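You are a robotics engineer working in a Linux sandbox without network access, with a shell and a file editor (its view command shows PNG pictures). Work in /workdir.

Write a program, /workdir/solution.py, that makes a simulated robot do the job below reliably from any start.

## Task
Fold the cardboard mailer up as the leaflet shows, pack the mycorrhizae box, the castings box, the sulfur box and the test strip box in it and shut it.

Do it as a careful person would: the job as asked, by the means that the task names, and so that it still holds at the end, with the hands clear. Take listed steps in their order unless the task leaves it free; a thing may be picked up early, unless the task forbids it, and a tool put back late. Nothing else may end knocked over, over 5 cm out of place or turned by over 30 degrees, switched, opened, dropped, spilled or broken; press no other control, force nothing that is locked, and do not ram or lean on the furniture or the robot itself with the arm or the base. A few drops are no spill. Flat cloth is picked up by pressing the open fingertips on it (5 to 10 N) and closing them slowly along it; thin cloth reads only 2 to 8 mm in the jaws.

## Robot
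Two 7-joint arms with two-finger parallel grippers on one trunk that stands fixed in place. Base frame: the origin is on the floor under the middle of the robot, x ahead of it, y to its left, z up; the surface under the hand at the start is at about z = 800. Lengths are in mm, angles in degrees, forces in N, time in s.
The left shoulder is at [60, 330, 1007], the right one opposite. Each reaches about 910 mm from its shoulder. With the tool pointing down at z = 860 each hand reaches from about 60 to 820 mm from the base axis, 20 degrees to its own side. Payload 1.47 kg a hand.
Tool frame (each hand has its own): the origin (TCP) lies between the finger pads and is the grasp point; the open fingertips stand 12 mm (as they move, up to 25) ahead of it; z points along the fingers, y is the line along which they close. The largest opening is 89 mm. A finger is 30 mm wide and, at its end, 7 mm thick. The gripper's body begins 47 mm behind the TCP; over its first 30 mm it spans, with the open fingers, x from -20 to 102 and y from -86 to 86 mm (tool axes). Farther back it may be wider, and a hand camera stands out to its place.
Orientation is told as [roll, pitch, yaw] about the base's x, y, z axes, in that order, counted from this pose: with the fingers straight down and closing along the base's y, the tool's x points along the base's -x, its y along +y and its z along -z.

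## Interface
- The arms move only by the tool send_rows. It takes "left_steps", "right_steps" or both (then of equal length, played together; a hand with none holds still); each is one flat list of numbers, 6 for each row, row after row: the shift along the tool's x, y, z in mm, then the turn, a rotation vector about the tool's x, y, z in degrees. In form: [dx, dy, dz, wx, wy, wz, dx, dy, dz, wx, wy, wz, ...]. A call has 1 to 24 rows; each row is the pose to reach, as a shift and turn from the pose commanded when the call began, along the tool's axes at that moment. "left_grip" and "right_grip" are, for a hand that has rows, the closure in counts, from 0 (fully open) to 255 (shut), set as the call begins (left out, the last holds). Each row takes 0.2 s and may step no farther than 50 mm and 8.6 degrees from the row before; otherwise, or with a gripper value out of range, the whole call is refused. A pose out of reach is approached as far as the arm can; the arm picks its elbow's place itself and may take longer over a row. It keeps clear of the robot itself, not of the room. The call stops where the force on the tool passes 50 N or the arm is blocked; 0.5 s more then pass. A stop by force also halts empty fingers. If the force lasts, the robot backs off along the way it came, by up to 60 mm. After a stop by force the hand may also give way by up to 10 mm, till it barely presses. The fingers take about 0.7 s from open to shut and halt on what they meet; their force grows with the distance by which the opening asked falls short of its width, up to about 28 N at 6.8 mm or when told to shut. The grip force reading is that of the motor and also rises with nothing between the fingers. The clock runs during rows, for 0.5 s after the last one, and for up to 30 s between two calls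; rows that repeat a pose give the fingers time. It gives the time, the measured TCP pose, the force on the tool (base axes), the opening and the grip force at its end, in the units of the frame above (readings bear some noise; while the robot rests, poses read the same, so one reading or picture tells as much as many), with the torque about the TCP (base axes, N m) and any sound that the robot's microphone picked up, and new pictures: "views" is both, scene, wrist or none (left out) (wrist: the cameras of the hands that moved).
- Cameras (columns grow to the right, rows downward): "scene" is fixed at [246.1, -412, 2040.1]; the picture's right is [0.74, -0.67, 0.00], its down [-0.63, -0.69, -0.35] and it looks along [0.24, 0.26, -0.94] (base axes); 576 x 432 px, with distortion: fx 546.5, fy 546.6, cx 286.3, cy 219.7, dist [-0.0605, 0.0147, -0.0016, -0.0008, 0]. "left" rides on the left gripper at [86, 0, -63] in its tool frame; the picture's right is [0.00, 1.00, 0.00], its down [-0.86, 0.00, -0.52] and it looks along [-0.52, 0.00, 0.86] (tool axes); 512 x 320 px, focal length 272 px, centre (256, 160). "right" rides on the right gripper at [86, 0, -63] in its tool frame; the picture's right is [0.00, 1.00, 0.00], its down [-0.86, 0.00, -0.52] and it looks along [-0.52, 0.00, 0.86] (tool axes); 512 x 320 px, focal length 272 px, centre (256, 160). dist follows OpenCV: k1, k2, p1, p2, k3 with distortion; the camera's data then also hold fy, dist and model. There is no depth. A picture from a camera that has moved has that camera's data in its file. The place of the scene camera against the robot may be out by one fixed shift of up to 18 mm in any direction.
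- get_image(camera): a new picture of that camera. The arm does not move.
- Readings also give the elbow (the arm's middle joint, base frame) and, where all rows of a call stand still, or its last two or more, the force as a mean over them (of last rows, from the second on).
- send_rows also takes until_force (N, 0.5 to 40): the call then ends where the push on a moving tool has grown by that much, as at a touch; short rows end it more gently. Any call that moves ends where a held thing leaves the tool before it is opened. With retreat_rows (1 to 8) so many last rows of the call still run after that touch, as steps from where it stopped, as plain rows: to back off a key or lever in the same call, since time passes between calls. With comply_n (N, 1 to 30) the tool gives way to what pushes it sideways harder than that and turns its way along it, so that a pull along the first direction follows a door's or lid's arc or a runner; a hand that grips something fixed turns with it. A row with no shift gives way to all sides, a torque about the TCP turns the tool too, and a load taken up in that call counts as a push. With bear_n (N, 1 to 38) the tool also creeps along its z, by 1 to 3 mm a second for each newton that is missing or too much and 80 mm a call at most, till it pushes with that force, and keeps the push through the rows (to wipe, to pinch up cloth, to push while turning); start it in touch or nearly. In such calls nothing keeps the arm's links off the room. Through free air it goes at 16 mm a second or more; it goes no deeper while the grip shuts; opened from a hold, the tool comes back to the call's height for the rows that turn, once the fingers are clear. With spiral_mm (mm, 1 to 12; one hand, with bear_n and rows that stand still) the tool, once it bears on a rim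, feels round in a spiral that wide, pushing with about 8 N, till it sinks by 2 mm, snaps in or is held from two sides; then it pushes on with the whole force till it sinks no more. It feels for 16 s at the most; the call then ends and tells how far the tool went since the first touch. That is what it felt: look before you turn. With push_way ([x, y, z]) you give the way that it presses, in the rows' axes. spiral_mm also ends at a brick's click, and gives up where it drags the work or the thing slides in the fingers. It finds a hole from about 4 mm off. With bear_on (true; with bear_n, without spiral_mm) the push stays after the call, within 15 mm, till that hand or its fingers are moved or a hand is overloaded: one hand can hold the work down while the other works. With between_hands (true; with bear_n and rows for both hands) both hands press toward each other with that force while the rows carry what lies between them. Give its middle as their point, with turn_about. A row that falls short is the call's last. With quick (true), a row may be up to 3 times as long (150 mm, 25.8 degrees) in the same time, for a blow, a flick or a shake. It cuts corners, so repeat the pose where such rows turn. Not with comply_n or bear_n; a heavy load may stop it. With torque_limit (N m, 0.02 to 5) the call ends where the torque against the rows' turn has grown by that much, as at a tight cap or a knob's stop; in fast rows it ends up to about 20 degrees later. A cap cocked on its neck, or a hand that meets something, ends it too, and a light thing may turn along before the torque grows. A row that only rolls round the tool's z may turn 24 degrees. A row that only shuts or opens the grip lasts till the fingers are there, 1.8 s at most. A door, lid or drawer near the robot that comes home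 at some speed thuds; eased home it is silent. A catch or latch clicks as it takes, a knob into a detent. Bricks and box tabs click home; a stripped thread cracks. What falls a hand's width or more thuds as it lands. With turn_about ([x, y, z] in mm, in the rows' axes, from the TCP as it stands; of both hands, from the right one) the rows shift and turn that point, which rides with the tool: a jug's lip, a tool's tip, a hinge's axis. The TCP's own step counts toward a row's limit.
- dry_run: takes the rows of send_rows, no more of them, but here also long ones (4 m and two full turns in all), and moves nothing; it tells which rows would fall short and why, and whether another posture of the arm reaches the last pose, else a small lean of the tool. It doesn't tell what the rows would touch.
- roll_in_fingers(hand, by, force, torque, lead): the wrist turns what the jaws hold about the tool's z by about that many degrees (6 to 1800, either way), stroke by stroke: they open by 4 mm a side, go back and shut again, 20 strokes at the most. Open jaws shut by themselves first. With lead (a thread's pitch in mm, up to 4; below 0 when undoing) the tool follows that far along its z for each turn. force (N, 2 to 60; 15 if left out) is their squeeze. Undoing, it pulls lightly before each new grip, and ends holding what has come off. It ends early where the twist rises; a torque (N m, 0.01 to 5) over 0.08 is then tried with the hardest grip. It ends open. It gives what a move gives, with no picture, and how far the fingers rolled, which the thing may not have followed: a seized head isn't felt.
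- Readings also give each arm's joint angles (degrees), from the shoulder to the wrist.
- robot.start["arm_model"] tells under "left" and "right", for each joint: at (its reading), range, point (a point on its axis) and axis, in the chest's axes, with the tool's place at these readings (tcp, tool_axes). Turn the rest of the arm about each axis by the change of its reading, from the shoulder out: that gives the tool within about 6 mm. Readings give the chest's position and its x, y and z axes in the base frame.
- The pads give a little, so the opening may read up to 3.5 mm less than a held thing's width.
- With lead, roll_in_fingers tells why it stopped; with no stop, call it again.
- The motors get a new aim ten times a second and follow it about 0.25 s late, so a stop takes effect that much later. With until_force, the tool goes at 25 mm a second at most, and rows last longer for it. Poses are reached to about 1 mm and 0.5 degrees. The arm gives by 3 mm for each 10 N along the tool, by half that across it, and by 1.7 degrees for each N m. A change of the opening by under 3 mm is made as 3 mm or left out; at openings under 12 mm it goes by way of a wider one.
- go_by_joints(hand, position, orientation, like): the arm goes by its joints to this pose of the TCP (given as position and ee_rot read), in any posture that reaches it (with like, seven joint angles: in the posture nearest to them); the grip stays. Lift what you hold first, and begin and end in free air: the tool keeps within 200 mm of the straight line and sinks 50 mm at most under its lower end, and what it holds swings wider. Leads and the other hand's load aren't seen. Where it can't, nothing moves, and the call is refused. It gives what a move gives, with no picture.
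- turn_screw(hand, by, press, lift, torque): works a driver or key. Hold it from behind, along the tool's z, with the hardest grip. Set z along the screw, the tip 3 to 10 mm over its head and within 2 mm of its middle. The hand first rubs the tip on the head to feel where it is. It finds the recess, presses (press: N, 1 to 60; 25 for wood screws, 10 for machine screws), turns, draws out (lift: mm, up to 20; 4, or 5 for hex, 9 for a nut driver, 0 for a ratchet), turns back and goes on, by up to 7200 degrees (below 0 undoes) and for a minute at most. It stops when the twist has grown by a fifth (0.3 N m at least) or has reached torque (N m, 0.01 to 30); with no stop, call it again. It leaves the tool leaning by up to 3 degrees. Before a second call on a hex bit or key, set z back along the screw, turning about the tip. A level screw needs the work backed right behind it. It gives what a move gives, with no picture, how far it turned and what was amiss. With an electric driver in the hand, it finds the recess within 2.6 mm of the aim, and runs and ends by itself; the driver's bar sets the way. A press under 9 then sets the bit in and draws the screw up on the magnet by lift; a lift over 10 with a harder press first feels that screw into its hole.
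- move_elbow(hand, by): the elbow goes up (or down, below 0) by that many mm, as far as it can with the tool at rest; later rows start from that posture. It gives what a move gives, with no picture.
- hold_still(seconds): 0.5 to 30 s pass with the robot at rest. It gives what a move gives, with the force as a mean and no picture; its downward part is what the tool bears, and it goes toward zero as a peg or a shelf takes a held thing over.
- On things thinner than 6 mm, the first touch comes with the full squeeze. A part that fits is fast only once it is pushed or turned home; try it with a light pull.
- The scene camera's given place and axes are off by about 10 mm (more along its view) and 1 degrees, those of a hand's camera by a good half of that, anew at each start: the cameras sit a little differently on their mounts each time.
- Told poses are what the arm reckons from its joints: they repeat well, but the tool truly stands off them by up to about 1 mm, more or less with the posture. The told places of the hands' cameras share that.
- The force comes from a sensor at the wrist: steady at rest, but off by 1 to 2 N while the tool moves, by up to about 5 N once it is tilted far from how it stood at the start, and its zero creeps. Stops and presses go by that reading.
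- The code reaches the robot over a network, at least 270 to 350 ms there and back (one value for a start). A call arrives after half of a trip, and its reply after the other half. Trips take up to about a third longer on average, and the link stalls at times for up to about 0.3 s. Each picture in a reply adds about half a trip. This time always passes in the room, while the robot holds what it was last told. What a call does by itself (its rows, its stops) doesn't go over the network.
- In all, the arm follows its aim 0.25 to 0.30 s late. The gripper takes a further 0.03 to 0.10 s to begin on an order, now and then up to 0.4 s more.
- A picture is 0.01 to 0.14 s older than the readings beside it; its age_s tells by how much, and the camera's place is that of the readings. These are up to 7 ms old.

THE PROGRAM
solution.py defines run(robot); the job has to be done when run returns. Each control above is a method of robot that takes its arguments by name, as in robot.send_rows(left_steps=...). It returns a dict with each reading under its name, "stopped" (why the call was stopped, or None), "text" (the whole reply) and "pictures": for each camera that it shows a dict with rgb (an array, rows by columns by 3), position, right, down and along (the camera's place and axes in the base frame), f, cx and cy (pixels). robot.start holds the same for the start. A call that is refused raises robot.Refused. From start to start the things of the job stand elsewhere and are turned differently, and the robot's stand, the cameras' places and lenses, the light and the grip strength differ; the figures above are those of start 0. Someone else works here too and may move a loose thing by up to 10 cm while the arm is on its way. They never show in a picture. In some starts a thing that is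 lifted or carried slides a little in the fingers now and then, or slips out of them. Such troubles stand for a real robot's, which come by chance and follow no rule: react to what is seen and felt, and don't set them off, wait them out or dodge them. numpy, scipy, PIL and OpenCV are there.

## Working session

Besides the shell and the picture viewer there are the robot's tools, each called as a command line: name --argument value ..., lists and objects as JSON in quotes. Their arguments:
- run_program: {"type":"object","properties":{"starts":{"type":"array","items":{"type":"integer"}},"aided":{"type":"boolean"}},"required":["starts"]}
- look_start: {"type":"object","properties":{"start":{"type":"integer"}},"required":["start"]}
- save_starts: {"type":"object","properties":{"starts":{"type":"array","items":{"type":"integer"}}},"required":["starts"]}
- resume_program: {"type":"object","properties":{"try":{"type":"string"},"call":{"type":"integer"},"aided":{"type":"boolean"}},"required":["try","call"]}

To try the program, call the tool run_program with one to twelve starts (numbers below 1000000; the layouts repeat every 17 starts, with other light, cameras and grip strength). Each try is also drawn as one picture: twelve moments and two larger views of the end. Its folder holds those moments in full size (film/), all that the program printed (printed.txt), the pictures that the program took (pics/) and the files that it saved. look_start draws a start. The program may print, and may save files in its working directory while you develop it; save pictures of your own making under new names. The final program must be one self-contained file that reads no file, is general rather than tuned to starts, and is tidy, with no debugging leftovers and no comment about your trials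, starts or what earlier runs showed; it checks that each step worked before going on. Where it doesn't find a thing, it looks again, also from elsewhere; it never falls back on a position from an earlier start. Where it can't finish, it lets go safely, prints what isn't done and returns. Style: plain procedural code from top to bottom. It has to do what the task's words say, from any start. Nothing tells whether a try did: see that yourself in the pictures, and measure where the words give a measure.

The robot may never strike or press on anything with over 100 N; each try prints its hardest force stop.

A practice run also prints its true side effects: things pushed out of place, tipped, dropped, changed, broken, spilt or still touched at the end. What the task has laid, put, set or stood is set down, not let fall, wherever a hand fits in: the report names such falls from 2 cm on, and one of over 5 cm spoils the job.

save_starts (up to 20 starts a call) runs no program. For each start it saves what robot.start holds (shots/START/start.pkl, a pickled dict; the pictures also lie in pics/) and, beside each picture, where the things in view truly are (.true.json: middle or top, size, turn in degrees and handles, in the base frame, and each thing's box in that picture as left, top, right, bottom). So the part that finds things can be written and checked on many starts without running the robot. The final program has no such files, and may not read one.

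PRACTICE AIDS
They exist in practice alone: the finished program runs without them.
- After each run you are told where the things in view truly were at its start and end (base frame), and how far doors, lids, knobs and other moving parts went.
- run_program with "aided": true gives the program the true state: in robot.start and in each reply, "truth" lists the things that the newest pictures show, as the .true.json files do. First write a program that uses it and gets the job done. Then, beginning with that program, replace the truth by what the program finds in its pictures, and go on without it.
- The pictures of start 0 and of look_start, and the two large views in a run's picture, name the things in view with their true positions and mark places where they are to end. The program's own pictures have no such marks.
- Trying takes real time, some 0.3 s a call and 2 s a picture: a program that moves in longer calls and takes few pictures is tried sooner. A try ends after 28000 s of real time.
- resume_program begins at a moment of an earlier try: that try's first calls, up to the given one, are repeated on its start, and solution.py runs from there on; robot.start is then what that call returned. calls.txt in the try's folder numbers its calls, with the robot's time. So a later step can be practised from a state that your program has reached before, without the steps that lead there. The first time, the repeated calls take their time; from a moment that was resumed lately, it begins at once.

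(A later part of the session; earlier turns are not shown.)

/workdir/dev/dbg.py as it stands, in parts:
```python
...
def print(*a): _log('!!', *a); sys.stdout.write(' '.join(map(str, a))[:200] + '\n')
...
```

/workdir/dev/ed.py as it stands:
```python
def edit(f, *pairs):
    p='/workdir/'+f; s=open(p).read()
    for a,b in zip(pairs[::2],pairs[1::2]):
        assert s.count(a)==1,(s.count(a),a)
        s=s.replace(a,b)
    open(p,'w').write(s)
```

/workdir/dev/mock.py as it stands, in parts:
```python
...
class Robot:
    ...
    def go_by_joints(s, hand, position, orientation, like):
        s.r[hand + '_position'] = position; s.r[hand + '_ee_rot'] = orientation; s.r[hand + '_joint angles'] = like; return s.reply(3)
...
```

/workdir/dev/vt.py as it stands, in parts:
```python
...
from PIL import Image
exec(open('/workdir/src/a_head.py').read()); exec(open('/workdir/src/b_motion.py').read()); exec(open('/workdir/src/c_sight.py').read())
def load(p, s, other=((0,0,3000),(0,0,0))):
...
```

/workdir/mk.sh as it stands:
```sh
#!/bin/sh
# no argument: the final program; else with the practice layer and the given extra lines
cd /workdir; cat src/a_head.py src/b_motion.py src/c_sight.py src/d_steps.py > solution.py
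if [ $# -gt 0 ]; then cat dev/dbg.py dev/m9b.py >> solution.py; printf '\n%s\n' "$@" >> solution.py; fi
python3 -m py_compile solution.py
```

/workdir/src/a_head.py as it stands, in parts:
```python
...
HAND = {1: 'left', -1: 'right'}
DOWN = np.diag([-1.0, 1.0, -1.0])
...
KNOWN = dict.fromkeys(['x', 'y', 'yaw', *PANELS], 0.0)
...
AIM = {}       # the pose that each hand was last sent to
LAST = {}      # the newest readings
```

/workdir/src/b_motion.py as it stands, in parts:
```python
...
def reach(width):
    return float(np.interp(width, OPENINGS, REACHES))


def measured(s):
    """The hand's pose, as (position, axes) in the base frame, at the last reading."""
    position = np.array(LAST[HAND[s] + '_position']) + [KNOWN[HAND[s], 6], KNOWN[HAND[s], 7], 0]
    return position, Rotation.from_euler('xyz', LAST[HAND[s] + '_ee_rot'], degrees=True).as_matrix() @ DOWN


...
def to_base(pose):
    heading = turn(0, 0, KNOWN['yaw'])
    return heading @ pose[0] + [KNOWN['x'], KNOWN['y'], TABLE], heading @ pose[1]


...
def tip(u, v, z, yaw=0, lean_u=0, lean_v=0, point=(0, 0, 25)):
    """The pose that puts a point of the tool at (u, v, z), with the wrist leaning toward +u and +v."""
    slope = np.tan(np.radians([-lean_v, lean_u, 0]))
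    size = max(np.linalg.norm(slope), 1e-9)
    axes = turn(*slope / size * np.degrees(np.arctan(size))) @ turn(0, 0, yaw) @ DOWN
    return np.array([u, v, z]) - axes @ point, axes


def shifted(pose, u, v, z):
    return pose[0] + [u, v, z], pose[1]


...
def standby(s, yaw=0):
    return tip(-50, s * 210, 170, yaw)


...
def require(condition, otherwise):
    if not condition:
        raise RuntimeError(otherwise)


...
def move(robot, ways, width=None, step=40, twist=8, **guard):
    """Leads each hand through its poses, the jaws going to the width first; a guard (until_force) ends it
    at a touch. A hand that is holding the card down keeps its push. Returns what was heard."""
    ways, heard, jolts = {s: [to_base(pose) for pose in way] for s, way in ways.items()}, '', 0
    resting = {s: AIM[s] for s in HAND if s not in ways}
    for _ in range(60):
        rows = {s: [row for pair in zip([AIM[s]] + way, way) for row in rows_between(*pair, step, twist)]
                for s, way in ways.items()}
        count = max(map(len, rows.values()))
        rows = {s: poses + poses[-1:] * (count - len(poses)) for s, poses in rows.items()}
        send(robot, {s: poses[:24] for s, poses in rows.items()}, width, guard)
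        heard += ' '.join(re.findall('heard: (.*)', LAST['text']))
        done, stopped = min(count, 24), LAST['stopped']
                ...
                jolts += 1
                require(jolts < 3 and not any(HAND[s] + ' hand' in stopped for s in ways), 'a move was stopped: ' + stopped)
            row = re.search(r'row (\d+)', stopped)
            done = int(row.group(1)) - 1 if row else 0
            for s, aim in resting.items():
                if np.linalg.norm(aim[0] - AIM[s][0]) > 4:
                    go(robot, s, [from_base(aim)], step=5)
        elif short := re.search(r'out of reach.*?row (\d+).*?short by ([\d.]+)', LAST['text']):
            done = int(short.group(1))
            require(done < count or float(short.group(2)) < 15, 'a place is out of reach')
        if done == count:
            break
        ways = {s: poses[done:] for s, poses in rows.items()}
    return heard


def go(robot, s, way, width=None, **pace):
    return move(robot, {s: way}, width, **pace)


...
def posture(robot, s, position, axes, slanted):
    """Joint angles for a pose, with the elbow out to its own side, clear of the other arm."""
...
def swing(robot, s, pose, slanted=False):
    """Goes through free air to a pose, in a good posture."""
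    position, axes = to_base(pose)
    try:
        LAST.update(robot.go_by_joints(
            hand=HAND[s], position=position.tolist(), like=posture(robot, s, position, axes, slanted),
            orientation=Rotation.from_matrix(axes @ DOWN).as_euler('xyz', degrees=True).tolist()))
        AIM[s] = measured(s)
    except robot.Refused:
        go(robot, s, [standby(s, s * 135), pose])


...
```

```bash
cd /workdir && ./mk.sh && cmp solution.py dev/final_v2.py && echo restored; grep -h -i "refus" runs/07*/log.txt runs/08*/log.txt 2>/dev/null | cut -c1-260 | sort | uniq -c | sort -rn | head -20; cat dev/dbg.py | head -80
```

```text
restored
      1 REFUSED swing:247 go_by_joints it found no way there; nothing moved


# ======== practice layer
import sys, pickle, traceback, os
_LOG = open('log.txt', 'w')
def _log(*a):
    _LOG.write(' '.join(str(x) for x in a) + '\n'); _LOG.flush()
_TN = {'front wall': 'front', 'back wall': 'back', 'lid': 'lid', 'tuck flap': 'tuck'}
for _w in ('left', 'right'):
    _TN.update({_w + ' ' + a: _w + ' ' + b for a, b in (('front ear', 'front ear'), ('back ear', 'back ear'), ('lid wing', 'wing'), ('outer wall', 'wall'), ('wall top', 'rim'), ('inner wall', 'lining'))})
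def _short(n): return {'front': 'F', 'back': 'B', 'lid': 'LID', 'tuck': 'TUCK'}.get(n) or n[0] + {'front ear': 'fe', 'back ear': 'be', 'wing': 'wg', 'wall': 'w', 'rim': 'rim', 'lining': 'lin'}[n.split(' ', 1)[1]]
_TRUE = {}; _SHOWN = {}; _VIEWS = []; _N = [0]; _BOX = {}
def _f(a): return '(' + ','.join('%.0f' % x if abs(x) > 9.5 else '%.1f' % x for x in a).replace('-0.0', '0').replace('0.0,', '0,') + ')'
def _truth(r):
    for t in r.get('truth', []):
        n = t['name'].replace('cardboard mailer ', '')
        if 'now' in t and n in _TN: _TRUE[_TN[n]] = t['now']
        if t['name'] == 'cardboard mailer' and 'centre' in t: _TRUE.update(x=t['centre'][0], y=t['centre'][1], yaw=(t['yaw'] + 270) % 360 - 180, tilt=t['tilt'])
        if n in BOXES and 'centre' in t: _BOX[n] = (*t['centre'], t['yaw'], t['tilt'])
def _caller():
    f = sys._getframe(2); names = []
    while f:
        if f.f_code.co_name not in ('move', 'send', 'go', 'call', '<genexpr>', '<listcomp>', 'take_view', 'wait') and not f.f_code.co_name.startswith('_'): names.append('%s:%d' % (f.f_code.co_name, f.f_lineno))
        f = f.f_back
    return names[0]
class _Proxy:
    def __init__(self, robot):
        self.robot = robot; self.Refused = robot.Refused; self.start = dict(robot.start); self.start.setdefault('arm_model', _MODEL)
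    def __getattr__(self, name):
        def call(**kw):
            who = _caller()
            with open('state.pkl', 'ab') as f: pickle.dump((_N[0], dict(KNOWN), dict(PLACES), dict(AIM), dict(_TRUE), dict(_BOX)), f)
            try: r = getattr(self.robot, name)(**kw)
            except self.Refused as e:
                _log('REFUSED', who, name, str(e)[:300]); raise
            _N[0] += 1; _truth(r); LAST.update(r); o = '%d %s' % (_N[0], who)
            for s, h in HAND.items():
                if h + '_steps' in kw or kw.get('hand') == h:
                    p, R = present(s); o += ' %s%s' % (h[0].upper(), _f(p + R[:, 2] * reach(opening(s))))
                    if np.linalg.norm(r[h + '_force']) > 1: o += ' F' + _f(r[h + '_force'])
                    o += ' w%.0f' % opening(s)
                    if name == 'go_by_joints': o += ' J%s' % np.round(r[h + '_joint angles']).astype(int).tolist() + (' WANTED %s' % np.round(kw['like']).astype(int).tolist() if np.abs(np.array(kw['like']) - r[h + '_joint angles']).max() > 15 else '')
                    elif np.abs(np.array(r[h + '_joint angles'])[[0, 2, 4, 6]]).max() > 162: o += ' JLIM%s' % np.round(r[h + '_joint angles']).astype(int).tolist()
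                elif np.linalg.norm(r.get(h + '_force', 0)) > 4: o += ' [%s %s]' % (h[0], _f(r[h + '_force']))
            for n in PANELS:
                if n in _TRUE and abs(_TRUE[n] - _SHOWN.get(n, 0)) > 1.2: _SHOWN[n] = _TRUE[n]; o += ' %s=%.0f' % (_short(n), _TRUE[n])
            if 'x' in _TRUE:
                now = np.array([_TRUE[k] for k in ('x', 'y', 'yaw', 'tilt')])
                if np.abs(now - _SHOWN.get('at', 0)).max() > 1.5: _SHOWN['at'] = now; o += ' @%s' % now.astype(int).tolist()
            note = [l for l in r['text'].split('\n') if l and not l.startswith(('t:', 'left_', 'right_', 'chest', 'left joints', 'right joints', 'stops so far'))]
            if note and name != 'get_image': o += ' NOTE ' + ' '.join(note)[:260]
            _log(o)
            return r
        return call
_take_view, _locate, _find_box, _look, _survey = take_view, locate, find_box, look, survey
def take_view(robot, s):
    v = _take_view(robot, s); v['n'] = _N[0]
    pic = {k: x for k, x in LAST['pictures'][HAND[s]].items()}; pic['rgb'] = cv2.imencode('.png', pic['rgb'])[1]
    with open('views.pkl', 'ab') as f:
        pickle.dump(dict(n=_N[0], who=[x.name for x in traceback.extract_stack()[-5:-1]], s=s, pic=pic, known=dict(KNOWN), places=dict(PLACES), true=dict(_TRUE), box=dict(_BOX), last={k: x for k, x in LAST.items() if k.startswith(('left_', 'right_'))}), f)
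    return v
def _err():
    return _f([KNOWN[k] - _TRUE[k] for k in ('x', 'y', 'yaw')]) if 'x' in _TRUE else _f([KNOWN[k] for k in ('x', 'y', 'yaw')])
_fit = fit; _Q = [0]
def fit(*a):
    _Q[0] = _fit(*a); return _Q[0]
def locate(view, creases):
    ok = _locate(view, creases)
    _log('   SEEN', ok, '%.2f' % _Q[0], 'err', _err(), ' '.join('%s=%.0f/%.0f' % (_short(n), KNOWN[n], _TRUE.get(n, -99)) for n in PANELS if n in creases or abs(KNOWN[n] - _TRUE.get(n, KNOWN[n])) > 5))
    if _HELP and 'x' in _TRUE:
        if not ok or max(abs(KNOWN[k] - _TRUE[k]) for k in ('x', 'y', 'yaw')) > 2.5: KNOWN.update({k: _TRUE[k] for k in ('x', 'y', 'yaw')}); _log('   HELPED')
        KNOWN.update({n: _TRUE[n] for n in PANELS if n in _TRUE and abs(KNOWN[n] - _TRUE[n]) > 5})
        return True
    return ok
_carry_out = carry_out
def carry_out(robot, words, *a):
    if _FROM[0] and _FROM[0] not in words: return True
    _FROM[0] = None; _log('==', words, 't=%.0f' % LAST['t'])
    ok = _carry_out(robot, words, *a)
    if _UPTO and _UPTO in words: raise SystemExit
```

```bash
cd /workdir && cmp solution.py dev/final_v2.py && echo "solution.py = final_v2"; for d in runs/07[4-9]* runs/081*; do [ -f $d/log.txt ] && echo "$d calls=$(grep -c '^[0-9]' $d/log.txt) short=$(grep -c 'out of reach' $d/log.txt) refused=$(grep -c REFUSED $d/log.txt) wanted=$(grep -c WANTED $d/log.txt)"; done; grep -h "out of reach" runs/07[6-9]*/log.txt runs/081*/log.txt | cut -c1-230 | head -30; grep -B3 -A4 REFUSED runs/07*/log.txt | cut -c1-220
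```

```text
solution.py = final_v2
runs/074_start0 calls=387 short=0 refused=0 wanted=0
runs/074_start11 calls=400 short=0 refused=0 wanted=0
runs/074_start16 calls=448 short=0 refused=0 wanted=0
runs/074_start7 calls=404 short=0 refused=0 wanted=0
runs/074_start8 calls=392 short=1 refused=1 wanted=0
runs/074_start9 calls=409 short=0 refused=0 wanted=0
runs/075_start0 calls=7 short=0 refused=0 wanted=0
runs/077_start0 calls=150 short=0 refused=0 wanted=0
runs/078_start0 calls=166 short=4 refused=0 wanted=0
runs/079_start19 calls=397 short=0 refused=0 wanted=0
runs/079_start23 calls=443 short=0 refused=0 wanted=0
runs/079_start3 calls=401 short=0 refused=0 wanted=0
runs/079_start30 calls=396 short=0 refused=0 wanted=0
runs/081_start104 calls=396 short=0 refused=0 wanted=0
runs/081_start107 calls=402 short=0 refused=0 wanted=0
runs/081_start113 calls=419 short=0 refused=0 wanted=0
276 pick_box:905 L(-79,233,147) w89 NOTE left hand out of reach, approached as far as the arm can: row 2 (row 2: joint 1, 7 at its end (1 is at the shoulder); short by 12.0 mm and 1.0 degrees)
295 withdraw:1083 L(-56,240,189) w82 NOTE left hand out of reach, approached as far as the arm can: row 6 (row 6: joint 1, 7 at its end (1 is at the shoulder); short by 21.0 mm and 1.0 degrees)
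296 withdraw:1083 L(-63,244,186) w82 NOTE left hand out of reach, approached as far as the arm can: row 1 (row 1: joint 1, 7 at its end (1 is at the shoulder); short by 22.0 mm and 1.0 degrees)
!! The left hand is not clear: a place is out of reach
runs/074_start8/log.txt-   SURVEY err (0,1.1,-0.2) [[0.1, 3.6, 11.2, 0.1, -0.5, -0.6, 0.5, -0.5], [0.0, -2.6, -1.9, 0.1, 0.2, -0.1, -0.5, 0.5]]
runs/074_start8/log.txt-== square up the blank t=30
runs/074_start8/log.txt-14 swing:247 L(70,174,183) w89 J[-62, 28, 88, 106, -29, 75, -28]
runs/074_start8/log.txt:REFUSED swing:247 go_by_joints it found no way there; nothing moved
runs/074_start8/log.txt-15 swing:252 R(58,-176,183) w89 NOTE right hand out of reach, approached as far as the arm can: row 10 (row 10: the arm is stretched; short by 12.0 mm and 4.0 degrees)
runs/074_start8/log.txt-16 square_up:569 L(68,160,10) w0 R(68,-161,11) w0
runs/074_start8/log.txt-17 square_up:570 L(59,155,-0.3) w0 R(60,-155,-0.4) F(1.5,-0.6,2.4) w0
runs/074_start8/log.txt-18 square_up:577 L(67,104,-0.5) F(0.9,1.1,3.1) w0 R(-72,-173,-0.5) F(2.2,-0.3,3.2) w0 @[521, 7, 2, 0]
```

```bash
cd /workdir && cp -r src dev/src_v2 && python3 - <<'EOF'
import sys; sys.path.insert(0, 'dev')
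from ed import edit
edit('src/b_motion.py',
'''    """Goes through free air to a pose, in a good posture."""
    position, axes = to_base(pose)
    try:
        LAST.update(robot.go_by_joints(
            hand=HAND[s], position=position.tolist(), like=posture(robot, s, position, axes, slanted),
            orientation=Rotation.from_matrix(axes @ DOWN).as_euler('xyz', degrees=True).tolist()))
        AIM[s] = measured(s)
    except robot.Refused:
        go(robot, s, [standby(s, s * 135), pose])
''',
'''    """Goes through free air to a pose, in a good posture; where the arm finds no way, it sets out from elsewhere."""
    position, axes = to_base(pose)
    for detour in (standby(s, s * 135), shifted(standby(s, s * 135), -40, s * 40, 30), pose):
        try:
            LAST.update(robot.go_by_joints(
                hand=HAND[s], position=position.tolist(), like=posture(robot, s, position, axes, slanted),
                orientation=Rotation.from_matrix(axes @ DOWN).as_euler('xyz', degrees=True).tolist()))
            AIM[s] = measured(s)
            return
        except robot.Refused:
            go(robot, s, [detour])
''',
'''    ways, heard, jolts = {s: [to_base(pose) for pose in way] for s, way in ways.items()}, '', 0
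''',
'''    ways, heard, jolts, shorts = {s: [to_base(pose) for pose in way] for s, way in ways.items()}, '', 0, 0
''',
'''            done = int(short.group(1))
            require(done < count or float(short.group(2)) < 15, 'a place is out of reach')
''',
'''            done, shorts = int(short.group(1)), shorts + 1
            require(shorts < 10 and (done < count or float(short.group(2)) < 15), 'a place is out of reach')
''')
EOF
cat src/a_head.py src/b_motion.py src/c_sight.py src/d_steps.py > solution.py && cat >> solution.py <<'EOF'


class _Count:
    def __init__(self, robot):
        self.robot, self.Refused, self.start = robot, robot.Refused, dict(robot.start)
    def __getattr__(self, name):
        def call(**kw):
            try:
                return getattr(self.robot, name)(**kw)
            except self.Refused as e:
                print('   refused', name, np.round(kw.get('like', 0)))
                raise
        return call


def run(robot):
    robot = _Count(robot)
    LAST.update(robot.start)
    AIM.update({s: measured(s) for s in HAND})
    home = dict(LAST)
    rng = np.random.default_rng(1)
    s = 1
    def backing(u, v, z):
        return tip(u, -s * v, z, -s * 180, 20, -s * 20, (-15, 0, reach(72)))
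    for k in range(14):
        KNOWN.update(x=511 + rng.normal() * 2, y=-66 + rng.normal() * 2, yaw=5.2 + rng.normal() * .5)
        swing(robot, -1, backing(-20, 220, 160))
        print(k, np.round(LAST['right_joint angles']), LAST['right_elbow'])
        for _ in range(2):
            try:
                LAST.update(robot.go_by_joints(hand='right', position=home['right_position'], orientation=home['right_ee_rot'], like=home['right_joint angles']))
                AIM[-1] = measured(-1)
                break
            except robot.Refused:
                go(robot, -1, [standby(-1, -135)])
    print('detours')
    for detour in (standby(-1, -135), shifted(standby(-1, -135), -40, -40, 30)):
        go(robot, -1, [detour])
        print(np.round(LAST['right_joint angles']), LAST['right_elbow'], 'out of reach' in LAST['text'])
    swing(robot, -1, backing(-20, 220, 160))
    print(np.round(LAST['right_joint angles']), LAST['right_elbow'])
EOF
```

```text
(no output)
```

resume_program --try "080_start113" --call 381

```text
start 113: the program ran to its end; ended at 1028 s after 31 calls; force stops 0; side effects: none; picture: runs/084_start113/film.png
truly, at the start (base frame, mm): cardboard mailer middle [587.0, -41.0, 801.0], turned -98.0 degrees; mycorrhizae box middle [503.0, 198.0, 810.0], turned -31.0 degrees; cardboard mailer inside top [591.0, -42.0, 803.0], turned -98.0 degrees; castings box middle [605.0, 214.0, 810.0], turned 14.0 degrees; sulfur box middle [516.0, -356.0, 810.0], turned -5.0 degrees; test strip box middle [616.0, -354.0, 810.0], turned -19.0 degrees; cardboard mailer right front ear middle [496.0, -137.0, 801.0], turned to -0.0 degrees (shut 90.0, open 0.0); cardboard mailer right inner wall middle [563.0, -214.0, 801.0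], turned to -0.0 degrees (shut 90.0, open 0.0); cardboard mailer right wall top middle [567.0, -185.0, 801.0], turned to -0.0 degrees (shut 90.0, open 0.0); cardboard mailer right outer wall middle [571.0, -155.0, 801.0], turned to -0.0 degrees (shut 90.0, open 0.0); cardboard mailer front wall middle [510.0, -31.0, 801.0], turned to 0.0 degrees (shut 90.0, open 0.0); cardboard mailer left front ear middle [526.0, 75.0, 801.0], turned to -0.0 degrees (shut 90.0, open 0.0); cardboard mailer right back ear middle [648.0, -158.0, 801.0], turned to 0.0 degrees (shut 90.0, open 0.0); cardboard mailer left outer wall middle [603.0, 73.0, 801.0], turned to -0.0 degrees (shut 90.0, open 0.0); cardboard mailer left wall top middle [607.0, 102.0, 801.0], turned to -0.0 degrees (shut 90.0, open 0.0); cardboard mailer left inner wall middle [611.0, 131.0, 801.0], turned to -0.0 degrees (shut 90.0, open 0.0)
truly, at the end (base frame, mm): cardboard mailer middle [510.0, -66.0, 801.0], turned -85.0 degrees; mycorrhizae box middle [535.0, -32.0, 813.0], turned -82.0 degrees; cardboard mailer inside top [514.0, -66.0, 803.0], turned -85.0 degrees; castings box middle [492.0, -36.0, 813.0], turned -82.0 degrees; sulfur box middle [543.0, -98.0, 813.0], turned 96.0 degrees; test strip box middle [498.0, -100.0, 813.0], turned 95.0 degrees; cardboard mailer right lid wing middle [550.0, -142.0, 905.0], turned to 83.9 degrees (shut 90.0, open 0.0); cardboard mailer left lid wing middle [536.0, 16.0, 905.0], turned to 83.7 degrees (shut 90.0, open 0.0); cardboard mailer right wall top middle [518.0, -151.0, 854.0], turned to 93.5 degrees (shut 90.0, open 0.0); cardboard mailer left wall top middle [503.0, 19.0, 854.0], turned to 93.8 degrees (shut 90.0, open 0.0); cardboard mailer right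 outer wall middle [518.0, -154.0, 828.0], turned to 89.5 degrees (shut 90.0, open 0.0); cardboard mailer right inner wall middle [518.0, -147.0, 828.0], turned to 85.7 degrees (shut 90.0, open 0.0); cardboard mailer left outer wall middle [503.0, 22.0, 828.0], turned to 89.5 degrees (shut 90.0, open 0.0); cardboard mailer left inner wall middle [503.0, 15.0, 828.0], turned to 85.4 degrees (shut 90.0, open 0.0); cardboard mailer tuck flap middle [542.0, -63.0, 967.0], turned to 54.0 degrees (shut 90.0, open 0.0); cardboard mailer lid middle [562.0, -61.0, 904.0], turned to 1.3 degrees (shut 90.0, open 0.0)
truly, parts that move: cardboard mailer right front ear turns from 90 (shut) to 0 (open) degrees: -0 at the start, -0 to -0 on the way, -0 at the end; cardboard mailer right inner wall turns from 90 (shut) to 0 (open) degrees: -0 at the start, -0 to 85.7 on the way, 85.7 at the end; cardboard mailer right wall top turns from 90 (shut) to 0 (open) degrees: -0 at the start, -0 to 93.5 on the way, 93.5 at the end; cardboard mailer right outer wall turns from 90 (shut) to 0 (open) degrees: -0 at the start, -0 to 89.5 on the way, 89.5 at the end; cardboard mailer front wall turns from 90 (shut) to 0 (open) degrees: 0 at the start, 0 to 90.1 on the way, 90.1 at the end; cardboard mailer left front ear turns from 90 (shut) to 0 (open) degrees: -0 at the start, -0 to -0 on the way, -0 at the end; cardboard mailer right back ear turns from 90 (shut) to 0 (open) degrees: 0 at the start, 0 to 0 on the way, 0 at the end; cardboard mailer left outer wall turns from 90 (shut) to 0 (open) degrees: -0 at the start, -0 to 89.5 on the way, 89.5 at the end
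0 [-56.  37.  70.  92. -12.  91.  12.] [208.1, -460.0, 1230.1]
1 [-57.  37.  71.  93. -13.  91.  12.] [206.0, -462.0, 1230.0]
2 [-57.  37.  71.  93. -13.  91.  12.] [206.9, -463.0, 1229.9]
3 [-56.  38.  71.  92. -13.  91.  12.] [209.0, -462.0, 1228.0]
4 [-58.  37.  72.  94. -13.  90.  12.] [203.0, -465.1, 1231.1]
5 [-57.  38.  71.  93. -13.  91.  12.] [206.9, -464.1, 1229.0]
6 [-55.  34.  67.  93.  -9.  90.   9.] [203.1, -449.9, 1239.2]
7 [-56.  37.  70.  92. -12.  91.  11.] [207.9, -459.1, 1231.0]
8 [-58.  35.  71.  95. -11.  90.  11.] [198.8, -460.0, 1236.1]
9 [-57.  38.  72.  93. -13.  91.  12.] [207.1, -464.1, 1229.2]
10 [-56.  38.  71.  92. -14.  91.  12.] [210.1, -463.0, 1227.1]
11 [-54.  37.  68.  91. -12.  91.  11.] [212.1, -456.1, 1230.0]
12 [-55.  34.  67.  93.  -9.  90.   9.] [202.1, -450.0, 1239.1]
13 [-58.  38.  72.  93. -13.  91.  12.] [204.9, -466.0, 1227.8]
detours
[ 53. -14. -43. 123. -10.  68. -35.] [69.1, -376.9, 1301.1] False
[ 50. -26. -42. 126. -18.  75. -34.] [26.9, -424.0, 1287.1] False
[-58.  38.  72.  93. -14.  91.  12.] [203.9, -466.0, 1229.0]
```

```bash
cd /workdir && cp dev/final_v2.py solution.py && cat $(ls -d runs/* | tail -1)/printed.txt
```

```text
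0 [-56.  37.  70.  92. -12.  91.  12.] [208.1, -460.0, 1230.1]
1 [-57.  37.  71.  93. -13.  91.  12.] [206.0, -462.0, 1230.0]
2 [-57.  37.  71.  93. -13.  91.  12.] [206.9, -463.0, 1229.9]
3 [-56.  38.  71.  92. -13.  91.  12.] [209.0, -462.0, 1228.0]
4 [-58.  37.  72.  94. -13.  90.  12.] [203.0, -465.1, 1231.1]
5 [-57.  38.  71.  93. -13.  91.  12.] [206.9, -464.1, 1229.0]
6 [-55.  34.  67.  93.  -9.  90.   9.] [203.1, -449.9, 1239.2]
7 [-56.  37.  70.  92. -12.  91.  11.] [207.9, -459.1, 1231.0]
8 [-58.  35.  71.  95. -11.  90.  11.] [198.8, -460.0, 1236.1]
9 [-57.  38.  72.  93. -13.  91.  12.] [207.1, -464.1, 1229.2]
10 [-56.  38.  71.  92. -14.  91.  12.] [210.1, -463.0, 1227.1]
11 [-54.  37.  68.  91. -12.  91.  11.] [212.1, -456.1, 1230.0]
12 [-55.  34.  67.  93.  -9.  90.   9.] [202.1, -450.0, 1239.1]
13 [-58.  38.  72.  93. -13.  91.  12.] [204.9, -466.0, 1227.8]
detours
[ 53. -14. -43. 123. -10.  68. -35.] [69.1, -376.9, 1301.1] False
[ 50. -26. -42. 126. -18.  75. -34.] [26.9, -424.0, 1287.1] False
[-58.  38.  72.  93. -14.  91.  12.] [203.9, -466.0, 1229.0]
```

```bash
cd /workdir && ./mk.sh && python3 dev/mock.py | tail -5 && diff dev/final_v2.py solution.py; cp solution.py dev/final_v3.py
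```

```text
The mailer is folded, packed and shut.
calls 376 t 990 {'the hand finds nothing to press on': 10}
171c171
<     ways, heard, jolts = {s: [to_base(pose) for pose in way] for s, way in ways.items()}, '', 0
---
>     ways, heard, jolts, shorts = {s: [to_base(pose) for pose in way] for s, way in ways.items()}, '', 0, 0
193,194c193,194
<             done = int(short.group(1))
<             require(done < count or float(short.group(2)) < 15, 'a place is out of reach')
---
>             done, shorts = int(short.group(1)), shorts + 1
>             require(shorts < 10 and (done < count or float(short.group(2)) < 15), 'a place is out of reach')
244c244
<     """Goes through free air to a pose, in a good posture."""
---
>     """Goes through free air to a pose, in a good posture; where the arm finds no way, it sets out from elsewhere."""
246,252c246,254
<     try:
<         LAST.update(robot.go_by_joints(
<             hand=HAND[s], position=position.tolist(), like=posture(robot, s, position, axes, slanted),
<             orientation=Rotation.from_matrix(axes @ DOWN).as_euler('xyz', degrees=True).tolist()))
<         AIM[s] = measured(s)
<     except robot.Refused:
<         go(robot, s, [standby(s, s * 135), pose])
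---
>     for detour in (standby(s, s * 135), shifted(standby(s, s * 135), -40, s * 40, 30), pose):
>         try:
>             LAST.update(robot.go_by_joints(
>                 hand=HAND[s], position=position.tolist(), like=posture(robot, s, position, axes, slanted),
>                 orientation=Rotation.from_matrix(axes @ DOWN).as_euler('xyz', degrees=True).tolist()))
>             AIM[s] = measured(s)
>             return
>         except robot.Refused:
>             go(robot, s, [detour])
```

run_program --starts '[205,206,208,209,210,212,214,215,217,218,219,220]'

```text
start 205: the program ran to its end; ended at 1001 s after 420 calls; force stops 0; side effects: none; picture: runs/085_start205/film.png
truly, at the start (base frame, mm): cardboard mailer middle [483.0, 23.0, 801.0], turned -92.0 degrees; mycorrhizae box middle [392.0, 236.0, 810.0], turned -5.0 degrees; cardboard mailer inside top [487.0, 23.0, 803.0], turned -92.0 degrees; castings box middle [505.0, 274.0, 810.0], turned -9.0 degrees; sulfur box middle [423.0, -293.0, 810.0], turned 5.0 degrees; test strip box middle [541.0, -293.0, 810.0], turned -26.0 degrees; cardboard mailer right inner wall middle [476.0, -151.0, 801.0], turned to -0.0 degrees (shut 90.0, open 0.0); cardboard mailer right wall top middle [477.0, -122.0, 801.0], turned to -0.0 degrees (shut 90.0, open 0.0); cardboard mailer right front ear middle [402.0, -81.0, 801.0], turned to -0.0 degrees (shut 90.0, open 0.0); cardboard mailer right outer wall middle [478.0, -92.0, 801.0], turned to -0.0 degrees (shut 90.0, open 0.0); cardboard mailer left front ear middle [410.0, 133.0, 801.0], turned to -0.0 degrees (shut 90.0, open 0.0); cardboard mailer right back ear middle [555.0, -87.0, 801.0], turned to 0.0 degrees (shut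 90.0, open 0.0); cardboard mailer left wall top middle [488.0, 168.0, 801.0], turned to -0.0 degrees (shut 90.0, open 0.0); cardboard mailer left inner wall middle [490.0, 197.0, 801.0], turned to -0.0 degrees (shut 90.0, open 0.0); cardboard mailer left outer wall middle [487.0, 138.0, 801.0], turned to -0.0 degrees (shut 90.0, open 0.0); cardboard mailer front wall middle [405.0, 26.0, 801.0], turned to 0.0 degrees (shut 90.0, open 0.0)
truly, at the end (base frame, mm): cardboard mailer inside top [475.0, -17.0, 803.0], turned -85.0 degrees; cardboard mailer left wall top middle [464.0, 67.0, 854.0], turned to 92.2 degrees (shut 90.0, open 0.0); cardboard mailer right wall top middle [478.0, -103.0, 854.0], turned to 93.5 degrees (shut 90.0, open 0.0); cardboard mailer left outer wall middle [463.0, 71.0, 828.0], turned to 89.5 degrees (shut 90.0, open 0.0); cardboard mailer right outer wall middle [478.0, -106.0, 828.0], turned to 89.5 degrees (shut 90.0, open 0.0); cardboard mailer left lid wing middle [465.0, 60.0, 833.0], turned to 88.8 degrees (shut 90.0, open 0.0); cardboard mailer left inner wall middle [464.0, 64.0, 829.0], turned to 87.0 degrees (shut 90.0, open 0.0); cardboard mailer right lid wing middle [477.0, -95.0, 833.0], turned to 88.8 degrees (shut 90.0, open 0.0); cardboard mailer right inner wall middle [477.0, -99.0, 828.0], turned to 85.7 degrees (shut 90.0, open 0.0); cardboard mailer lid middle [471.0, -18.0, 852.0], turned to 91.3 degrees (shut 90.0, open 0.0); cardboard mailer front wall middle [419.0, -22.0, 828.0], turned to 89.1 degrees (shut 90.0, open 0.0); cardboard mailer tuck flap middle [422.0, -22.0, 827.0], turned to 88.2 degrees (shut 90.0, open 0.0); cardboard mailer back wall middle [521.0, -13.0, 828.0], turned to 91.4 degrees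 (shut 90.0, open 0.0); small spray bottle middle [620.0, -485.0, 912.0], turned 110.0 degrees; potting scoop middle [570.0, 552.0, 821.0], turned -94.0 degrees; mailer leaflet middle [875.0, -155.0, 933.0], turned -90.0 degrees
truly, parts that move: cardboard mailer right inner wall turns from 90 (shut) to 0 (open) degrees: -0 at the start, -0 to 101 on the way, 85.7 at the end; cardboard mailer right wall top turns from 90 (shut) to 0 (open) degrees: -0 at the start, -0.2 to 98.2 on the way, 93.5 at the end; cardboard mailer right front ear turns from 90 (shut) to 0 (open) degrees: -0 at the start, -3.7 to 151.2 on the way, 89.4 at the end; cardboard mailer right outer wall turns from 90 (shut) to 0 (open) degrees: -0 at the start, -0.1 to 91.7 on the way, 89.5 at the end; cardboard mailer left front ear turns from 90 (shut) to 0 (open) degrees: -0 at the start, -3.7 to 148.5 on the way, 89.4 at the end; cardboard mailer right back ear turns from 90 (shut) to 0 (open) degrees: 0 at the start, -9.5 to 140.5 on the way, 89.4 at the end; cardboard mailer left wall top turns from 90 (shut) to 0 (open) degrees: -0 at the start, -0 to 98.1 on the way, 92.2 at the end; cardboard mailer left inner wall turns from 90 (shut) to 0 (open) degrees: -0 at the start, -0 to 104.9 on the way, 87 at the end
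Could not pack the mycorrhizae box: it has slipped out of the jaws
The mailer is folded, packed and shut.

start 206: the program ran to its end; ended at 1133 s after 484 calls; force stops 0; side effects: none; picture: runs/085_start206/film.png
truly, at the start (base frame, mm): cardboard mailer middle [546.0, 9.0, 801.0], turned -79.0 degrees; mycorrhizae box middle [476.0, 249.0, 810.0], turned 28.0 degrees; cardboard mailer inside top [549.0, 9.0, 803.0], turned -79.0 degrees; castings box middle [573.0, 253.0, 810.0], turned -11.0 degrees; sulfur box middle [465.0, -295.0, 810.0], turned 12.0 degrees; test strip box middle [589.0, -315.0, 810.0], turned -2.0 degrees; cardboard mailer right front ear middle [491.0, -112.0, 801.0], turned to -0.0 degrees (shut 90.0, open 0.0); cardboard mailer front wall middle [469.0, -7.0, 801.0], turned to 0.0 degrees (shut 90.0, open 0.0); cardboard mailer left front ear middle [449.0, 99.0, 801.0], turned to -0.0 degrees (shut 90.0, open 0.0); cardboard mailer right outer wall middle [568.0, -104.0, 801.0], turned to -0.0 degrees (shut 90.0, open 0.0); cardboard mailer right wall top middle [574.0, -134.0, 801.0], turned to -0.0 degrees (shut 90.0, open 0.0); cardboard mailer left wall top middle [517.0, 151.0, 801.0], turned to -0.0 degrees (shut 90.0, open 0.0); cardboard mailer left inner wall middle [511.0, 179.0, 801.0], turned to -0.0 degrees (shut 90.0, open 0.0); cardboard mailer left outer wall middle [523.0, 121.0, 801.0], turned to -0.0 degrees (shut 90.0, open 0.0); cardboard mailer right inner wall middle [580.0, -162.0, 801.0], turned to -0.0 degrees (shut 90.0, open 0.0); cardboard mailer left back ear middle [600.0, 129.0, 801.0], turned to 0.0 degrees (shut 90.0, open 0.0)
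truly, at the end (base frame, mm): cardboard mailer inside top [513.0, -19.0, 803.0], turned -85.0 degrees; cardboard mailer left wall top middle [502.0, 65.0, 854.0], turned to 92.7 degrees (shut 90.0, open 0.0); cardboard mailer right wall top middle [516.0, -105.0, 854.0], turned to 91.9 degrees (shut 90.0, open 0.0); cardboard mailer left outer wall middle [502.0, 69.0, 828.0], turned to 89.5 degrees (shut 90.0, open 0.0); cardboard mailer right outer wall middle [517.0, -108.0, 828.0], turned to 89.5 degrees (shut 90.0, open 0.0); cardboard mailer left lid wing middle [504.0, 58.0, 833.0], turned to 88.8 degrees (shut 90.0, open 0.0); cardboard mailer right lid wing middle [516.0, -97.0, 833.0], turned to 88.8 degrees (shut 90.0, open 0.0); cardboard mailer right inner wall middle [516.0, -101.0, 829.0], turned to 87.4 degrees (shut 90.0, open 0.0); cardboard mailer lid middle [510.0, -20.0, 852.0], turned to 91.5 degrees (shut 90.0, open 0.0); cardboard mailer front wall middle [458.0, -24.0, 828.0], turned to 89.3 degrees (shut 90.0, open 0.0); cardboard mailer tuck flap middle [461.0, -24.0, 827.0], turned to 88.0 degrees (shut 90.0, open 0.0); cardboard mailer back wall middle [560.0, -15.0, 828.0], turned to 91.2 degrees (shut 90.0, open 0.0); small spray bottle middle [670.0, -485.0, 912.0], turned 110.0 degrees
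truly, parts that move: cardboard mailer right front ear turns from 90 (shut) to 0 (open) degrees: -0 at the start, -4.8 to 149.9 on the way, 89.4 at the end; cardboard mailer front wall turns from 90 (shut) to 0 (open) degrees: 0 at the start, 0 to 137 on the way, 89.3 at the end; cardboard mailer left front ear turns from 90 (shut) to 0 (open) degrees: -0 at the start, -4.8 to 147.9 on the way, 89.4 at the end; cardboard mailer right outer wall turns from 90 (shut) to 0 (open) degrees: -0 at the start, -0.1 to 90.9 on the way, 89.5 at the end; cardboard mailer right wall top turns from 90 (shut) to 0 (open) degrees: -0 at the start, -0.2 to 94.6 on the way, 91.9 at the end; cardboard mailer left wall top turns from 90 (shut) to 0 (open) degrees: -0 at the start, -0 to 98 on the way, 92.7 at the end; cardboard mailer left inner wall turns from 90 (shut) to 0 (open) degrees: -0 at the start, -0 to 109 on the way, 86.5 at the end; cardboard mailer left outer wall turns from 90 (shut) to 0 (open) degrees: -0 at the start, -0.1 to 90.5 on the way, 89.5 at the end
Could not lock the right wall: the wall springs open
Could not shut the lid: the lid catches on something
The mailer is folded, packed and shut.

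start 208: the program ran to its end; ended at 1079 s after 437 calls; force stops 0; side effects: none; picture: runs/085_start208/film.png
truly, at the start (base frame, mm): cardboard mailer middle [573.0, 0.0, 801.0], turned -86.0 degrees; mycorrhizae box middle [505.0, 249.0, 810.0], turned 30.0 degrees; cardboard mailer inside top [577.0, 0.0, 803.0], turned -86.0 degrees; castings box middle [620.0, 269.0, 810.0], turned 15.0 degrees; sulfur box middle [505.0, -301.0, 810.0], turned -5.0 degrees; test strip box middle [611.0, -308.0, 810.0], turned 2.0 degrees; cardboard mailer left front ear middle [489.0, 102.0, 801.0], turned to -0.0 degrees (shut 90.0, open 0.0); cardboard mailer left inner wall middle [560.0, 174.0, 801.0], turned to -0.0 degrees (shut 90.0, open 0.0); small spray bottle trigger middle [730.0, -514.0, 980.0], turned to -0.0 degrees (shut 0.0, open 20.0); cardboard mailer left wall top middle [562.0, 145.0, 801.0], turned to -0.0 degrees (shut 90.0, open 0.0); cardboard mailer front wall middle [495.0, -5.0, 801.0], turned to 0.0 degrees (shut 90.0, open 0.0); cardboard mailer left outer wall middle [565.0, 115.0, 801.0], turned to -0.0 degrees (shut 90.0, open 0.0); small spray bottle middle [720.0, -485.0, 912.0], turned 110.0 degrees
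truly, at the end (base frame, mm): cardboard mailer inside top [512.0, -15.0, 803.0], turned -87.0 degrees; cardboard mailer left wall top middle [503.0, 69.0, 854.0], turned to 93.9 degrees (shut 90.0, open 0.0); cardboard mailer right wall top middle [513.0, -101.0, 854.0], turned to 93.5 degrees (shut 90.0, open 0.0); cardboard mailer left outer wall middle [503.0, 73.0, 828.0], turned to 89.5 degrees (shut 90.0, open 0.0); cardboard mailer right outer wall middle [513.0, -104.0, 828.0], turned to 89.5 degrees (shut 90.0, open 0.0); cardboard mailer left lid wing middle [504.0, 62.0, 833.0], turned to 88.8 degrees (shut 90.0, open 0.0); cardboard mailer right lid wing middle [513.0, -93.0, 833.0], turned to 88.8 degrees (shut 90.0, open 0.0); cardboard mailer left inner wall middle [504.0, 66.0, 828.0], turned to 85.3 degrees (shut 90.0, open 0.0); cardboard mailer right inner wall middle [513.0, -97.0, 828.0], turned to 85.7 degrees (shut 90.0, open 0.0); cardboard mailer lid middle [509.0, -16.0, 852.0], turned to 91.5 degrees (shut 90.0, open 0.0); cardboard mailer front wall middle [456.0, -19.0, 828.0], turned to 89.3 degrees (shut 90.0, open 0.0); cardboard mailer tuck flap middle [459.0, -18.0, 827.0], turned to 88.0 degrees (shut 90.0, open 0.0); cardboard mailer back wall middle [559.0, -13.0, 828.0], turned to 91.1 degrees (shut 90.0, open 0.0); small spray bottle middle [720.0, -485.0, 912.0], turned 110.0 degrees; small spray bottle trigger middle [730.0, -514.0, 980.0], turned to -0.0 degrees (shut 0.0, open 20.0)
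truly, parts that move: cardboard mailer left front ear turns from 90 (shut) to 0 (open) degrees: -0 at the start, -2.8 to 149.8 on the way, 89.4 at the end; cardboard mailer left inner wall turns from 90 (shut) to 0 (open) degrees: -0 at the start, -0.5 to 109.9 on the way, 85.3 at the end; small spray bottle trigger turns from 0 (shut) to 20 (open) degrees: -0 at the start, -0 to -0 on the way, -0 at the end; cardboard mailer left wall top turns from 90 (shut) to 0 (open) degrees: -0 at the start, -0.2 to 99 on the way, 93.9 at the end; cardboard mailer front wall turns from 90 (shut) to 0 (open) degrees: 0 at the start, 0 to 135.8 on the way, 89.3 at the end; cardboard mailer left outer wall turns from 90 (shut) to 0 (open) degrees: -0 at the start, -0.1 to 90.5 on the way, 89.5 at the end; cardboard mailer left back ear turns from 90 (shut) to 0 (open) degrees: 0 at the start, -9.8 to 143.1 on the way, 89.4 at the end; cardboard mailer back wall turns from 90 (shut) to 0 (open) degrees: -0 at the start, -0 to 100.9 on the way, 91.1 at the end
Could not raise the left wall: a side wall does not rise
The mailer is folded, packed and shut.

start 209: the program ran to its end; ended at 1024 s after 430 calls; force stops 0; side effects: none; picture: runs/085_start209/film.png
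truly, at the start (base frame, mm): cardboard mailer middle [585.0, 53.0, 801.0], turned -88.0 degrees; mycorrhizae box middle [493.0, 274.0, 810.0], turned 24.0 degrees; cardboard mailer inside top [589.0, 53.0, 803.0], turned -88.0 degrees; castings box middle [615.0, 317.0, 810.0], turned 0.0 degrees; sulfur box middle [520.0, -252.0, 810.0], turned -1.0 degrees; test strip box middle [649.0, -208.0, 810.0], turned -5.0 degrees; cardboard mailer right front ear middle [511.0, -57.0, 801.0], turned to -0.0 degrees (shut 90.0, open 0.0); cardboard mailer left front ear middle [505.0, 158.0, 801.0], turned to -0.0 degrees (shut 90.0, open 0.0); cardboard mailer front wall middle [507.0, 51.0, 801.0], turned to 0.0 degrees (shut 90.0, open 0.0); cardboard mailer left inner wall middle [580.0, 227.0, 801.0], turned to -0.0 degrees (shut 90.0, open 0.0); cardboard mailer left wall top middle [580.0, 198.0, 801.0], turned to -0.0 degrees (shut 90.0, open 0.0); cardboard mailer right wall top middle [589.0, -92.0, 801.0], turned to -0.0 degrees (shut 90.0, open 0.0); cardboard mailer right inner wall middle [590.0, -121.0, 801.0], turned to -0.0 degrees (shut 90.0, open 0.0); cardboard mailer right outer wall middle [588.0, -62.0, 801.0], turned to -0.0 degrees (shut 90.0, open 0.0); cardboard mailer left outer wall middle [581.0, 168.0, 801.0], turned to -0.0 degrees (shut 90.0, open 0.0); cardboard mailer left back ear middle [658.0, 162.0, 801.0], turned to 0.0 degrees (shut 90.0, open 0.0)
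truly, at the end (base frame, mm): cardboard mailer middle [515.0, 40.0, 801.0], turned -85.0 degrees; mycorrhizae box middle [543.0, 85.0, 822.0], turned 93.0 degrees; cardboard mailer inside top [519.0, 40.0, 803.0], turned -85.0 degrees; castings box middle [495.0, 72.0, 813.0], turned -85.0 degrees; sulfur box middle [546.0, 9.0, 813.0], turned 96.0 degrees; test strip box middle [501.0, 6.0, 813.0], turned 95.0 degrees; cardboard mailer right wall top middle [522.0, -45.0, 854.0], turned to 93.3 degrees (shut 90.0, open 0.0); cardboard mailer left wall top middle [508.0, 125.0, 854.0], turned to 93.6 degrees (shut 90.0, open 0.0); cardboard mailer right outer wall middle [523.0, -49.0, 828.0], turned to 89.5 degrees (shut 90.0, open 0.0); cardboard mailer left outer wall middle [508.0, 128.0, 828.0], turned to 89.5 degrees (shut 90.0, open 0.0); cardboard mailer right lid wing middle [522.0, -37.0, 833.0], turned to 88.8 degrees (shut 90.0, open 0.0); cardboard mailer right inner wall middle [522.0, -41.0, 828.0], turned to 85.9 degrees (shut 90.0, open 0.0); cardboard mailer left lid wing middle [510.0, 117.0, 833.0], turned to 88.8 degrees (shut 90.0, open 0.0); cardboard mailer left inner wall middle [509.0, 121.0, 828.0], turned to 85.6 degrees (shut 90.0, open 0.0); cardboard mailer lid middle [516.0, 40.0, 852.0], turned to 91.4 degrees (shut 90.0, open 0.0); cardboard mailer front wall middle [464.0, 35.0, 828.0], turned to 89.2 degrees (shut 90.0, open 0.0)
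truly, parts that move: cardboard mailer right front ear turns from 90 (shut) to 0 (open) degrees: -0 at the start, -6 to 150.5 on the way, 89.4 at the end; cardboard mailer left front ear turns from 90 (shut) to 0 (open) degrees: -0 at the start, -6 to 147.5 on the way, 89.4 at the end; cardboard mailer front wall turns from 90 (shut) to 0 (open) degrees: 0 at the start, 0 to 137.5 on the way, 89.2 at the end; cardboard mailer left inner wall turns from 90 (shut) to 0 (open) degrees: -0 at the start, -0 to 103.9 on the way, 85.6 at the end; cardboard mailer left wall top turns from 90 (shut) to 0 (open) degrees: -0 at the start, -0 to 98.1 on the way, 93.6 at the end; cardboard mailer right wall top turns from 90 (shut) to 0 (open) degrees: -0 at the start, -0.2 to 98 on the way, 93.3 at the end; cardboard mailer right inner wall turns from 90 (shut) to 0 (open) degrees: -0 at the start, -0 to 108.7 on the way, 85.9 at the end; cardboard mailer right outer wall turns from 90 (shut) to 0 (open) degrees: -0 at the start, -0.1 to 90.5 on the way, 89.5 at the end
Could not pack the mycorrhizae box: it lies short of its place
The mailer is folded, packed and shut.

start 210: the program ran to its end; ended at 937 s after 395 calls; force stops 0; side effects: none; picture: runs/085_start210/film.png
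truly, at the start (base frame, mm): cardboard mailer middle [554.0, -1.0, 801.0], turned -70.0 degrees; mycorrhizae box middle [477.0, 265.0, 810.0], turned 8.0 degrees; cardboard mailer inside top [558.0, 0.0, 803.0], turned -70.0 degrees; castings box middle [561.0, 260.0, 810.0], turned -11.0 degrees; sulfur box middle [444.0, -290.0, 810.0], turned 1.0 degrees; test strip box middle [598.0, -288.0, 810.0], turned 18.0 degrees; cardboard mailer left front ear middle [446.0, 74.0, 801.0], turned to -0.0 degrees (shut 90.0, open 0.0); cardboard mailer left inner wall middle [496.0, 163.0, 801.0], turned to -0.0 degrees (shut 90.0, open 0.0); cardboard mailer left wall top middle [505.0, 135.0, 801.0], turned to -0.0 degrees (shut 90.0, open 0.0); cardboard mailer left outer wall middle [515.0, 107.0, 801.0], turned to -0.0 degrees (shut 90.0, open 0.0); cardboard mailer front wall middle [481.0, -27.0, 801.0], turned to 0.0 degrees (shut 90.0, open 0.0); cardboard mailer left back ear middle [590.0, 126.0, 801.0], turned to 0.0 degrees (shut 90.0, open 0.0); cardboard mailer right front ear middle [518.0, -128.0, 801.0], turned to -0.0 degrees (shut 90.0, open 0.0); cardboard mailer back wall middle [628.0, 25.0, 801.0], turned to -0.0 degrees (shut 90.0, open 0.0); cardboard mailer left lid wing middle [668.0, 142.0, 801.0], turned to 0.0 degrees (shut 90.0, open 0.0); cardboard mailer right outer wall middle [593.0, -109.0, 801.0], turned to -0.0 degrees (shut 90.0, open 0.0)
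truly, at the end (base frame, mm): cardboard mailer left wall top middle [506.0, 76.0, 854.0], turned to 93.8 degrees (shut 90.0, open 0.0); cardboard mailer right wall top middle [521.0, -94.0, 854.0], turned to 93.5 degrees (shut 90.0, open 0.0); cardboard mailer left outer wall middle [506.0, 79.0, 828.0], turned to 89.5 degrees (shut 90.0, open 0.0); cardboard mailer right outer wall middle [522.0, -97.0, 828.0], turned to 89.5 degrees (shut 90.0, open 0.0); cardboard mailer left lid wing middle [508.0, 68.0, 833.0], turned to 88.8 degrees (shut 90.0, open 0.0); cardboard mailer left inner wall middle [507.0, 72.0, 828.0], turned to 85.4 degrees (shut 90.0, open 0.0); cardboard mailer right lid wing middle [521.0, -86.0, 833.0], turned to 88.8 degrees (shut 90.0, open 0.0); cardboard mailer right inner wall middle [521.0, -90.0, 828.0], turned to 85.7 degrees (shut 90.0, open 0.0); cardboard mailer lid middle [514.0, -9.0, 852.0], turned to 91.3 degrees (shut 90.0, open 0.0); cardboard mailer front wall middle [462.0, -14.0, 828.0], turned to 89.3 degrees (shut 90.0, open 0.0); cardboard mailer tuck flap middle [465.0, -13.0, 827.0], turned to 88.2 degrees (shut 90.0, open 0.0); cardboard mailer back wall middle [565.0, -5.0, 828.0], turned to 91.2 degrees (shut 90.0, open 0.0); small spray bottle middle [670.0, -485.0, 912.0], turned 110.0 degrees; mailer leaflet middle [925.0, -155.0, 933.0], turned -90.0 degrees
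truly, parts that move: cardboard mailer left front ear turns from 90 (shut) to 0 (open) degrees: -0 at the start, -5 to 148.3 on the way, 89.4 at the end; cardboard mailer left inner wall turns from 90 (shut) to 0 (open) degrees: -0 at the start, -0 to 102.4 on the way, 85.4 at the end; cardboard mailer left wall top turns from 90 (shut) to 0 (open) degrees: -0 at the start, -0 to 96.1 on the way, 93.8 at the end; cardboard mailer left outer wall turns from 90 (shut) to 0 (open) degrees: -0 at the start, -0 to 90.5 on the way, 89.5 at the end; cardboard mailer front wall turns from 90 (shut) to 0 (open) degrees: 0 at the start, 0 to 137 on the way, 89.3 at the end; cardboard mailer left back ear turns from 90 (shut) to 0 (open) degrees: 0 at the start, -9.9 to 143.1 on the way, 89.4 at the end; cardboard mailer right front ear turns from 90 (shut) to 0 (open) degrees: -0 at the start, -5 to 148.9 on the way, 89.4 at the end; cardboard mailer back wall turns from 90 (shut) to 0 (open) degrees: -0 at the start, -0 to 99.7 on the way, 91.2 at the end
The mailer is folded, packed and shut.

start 212: the program ran to its end; ended at 1149 s after 502 calls; force stops 0; side effects: none; picture: runs/085_start212/film.png
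truly, at the start (base frame, mm): cardboard mailer middle [564.0, 33.0, 801.0], turned -62.0 degrees; mycorrhizae box middle [482.0, 273.0, 810.0], turned 1.0 degrees; cardboard mailer inside top [568.0, 35.0, 803.0], turned -62.0 degrees; castings box middle [587.0, 264.0, 810.0], turned 9.0 degrees; sulfur box middle [445.0, -261.0, 810.0], turned 1.0 degrees; test strip box middle [565.0, -295.0, 810.0], turned 5.0 degrees; cardboard mailer left front ear middle [446.0, 92.0, 801.0], turned to -0.0 degrees (shut 90.0, open 0.0); cardboard mailer left inner wall middle [483.0, 187.0, 801.0], turned to -0.0 degrees (shut 90.0, open 0.0); cardboard mailer right front ear middle [547.0, -97.0, 801.0], turned to -0.0 degrees (shut 90.0, open 0.0); cardboard mailer left wall top middle [496.0, 161.0, 801.0], turned to -0.0 degrees (shut 90.0, open 0.0); cardboard mailer front wall middle [496.0, -3.0, 801.0], turned to 0.0 degrees (shut 90.0, open 0.0); cardboard mailer left outer wall middle [510.0, 135.0, 801.0], turned to -0.0 degrees (shut 90.0, open 0.0); cardboard mailer left back ear middle [582.0, 164.0, 801.0], turned to 0.0 degrees (shut 90.0, open 0.0); cardboard mailer right outer wall middle [618.0, -68.0, 801.0], turned to -0.0 degrees (shut 90.0, open 0.0); cardboard mailer right wall top middle [632.0, -94.0, 801.0], turned to -0.0 degrees (shut 90.0, open 0.0); cardboard mailer right inner wall middle [646.0, -120.0, 801.0], turned to -0.0 degrees (shut 90.0, open 0.0)
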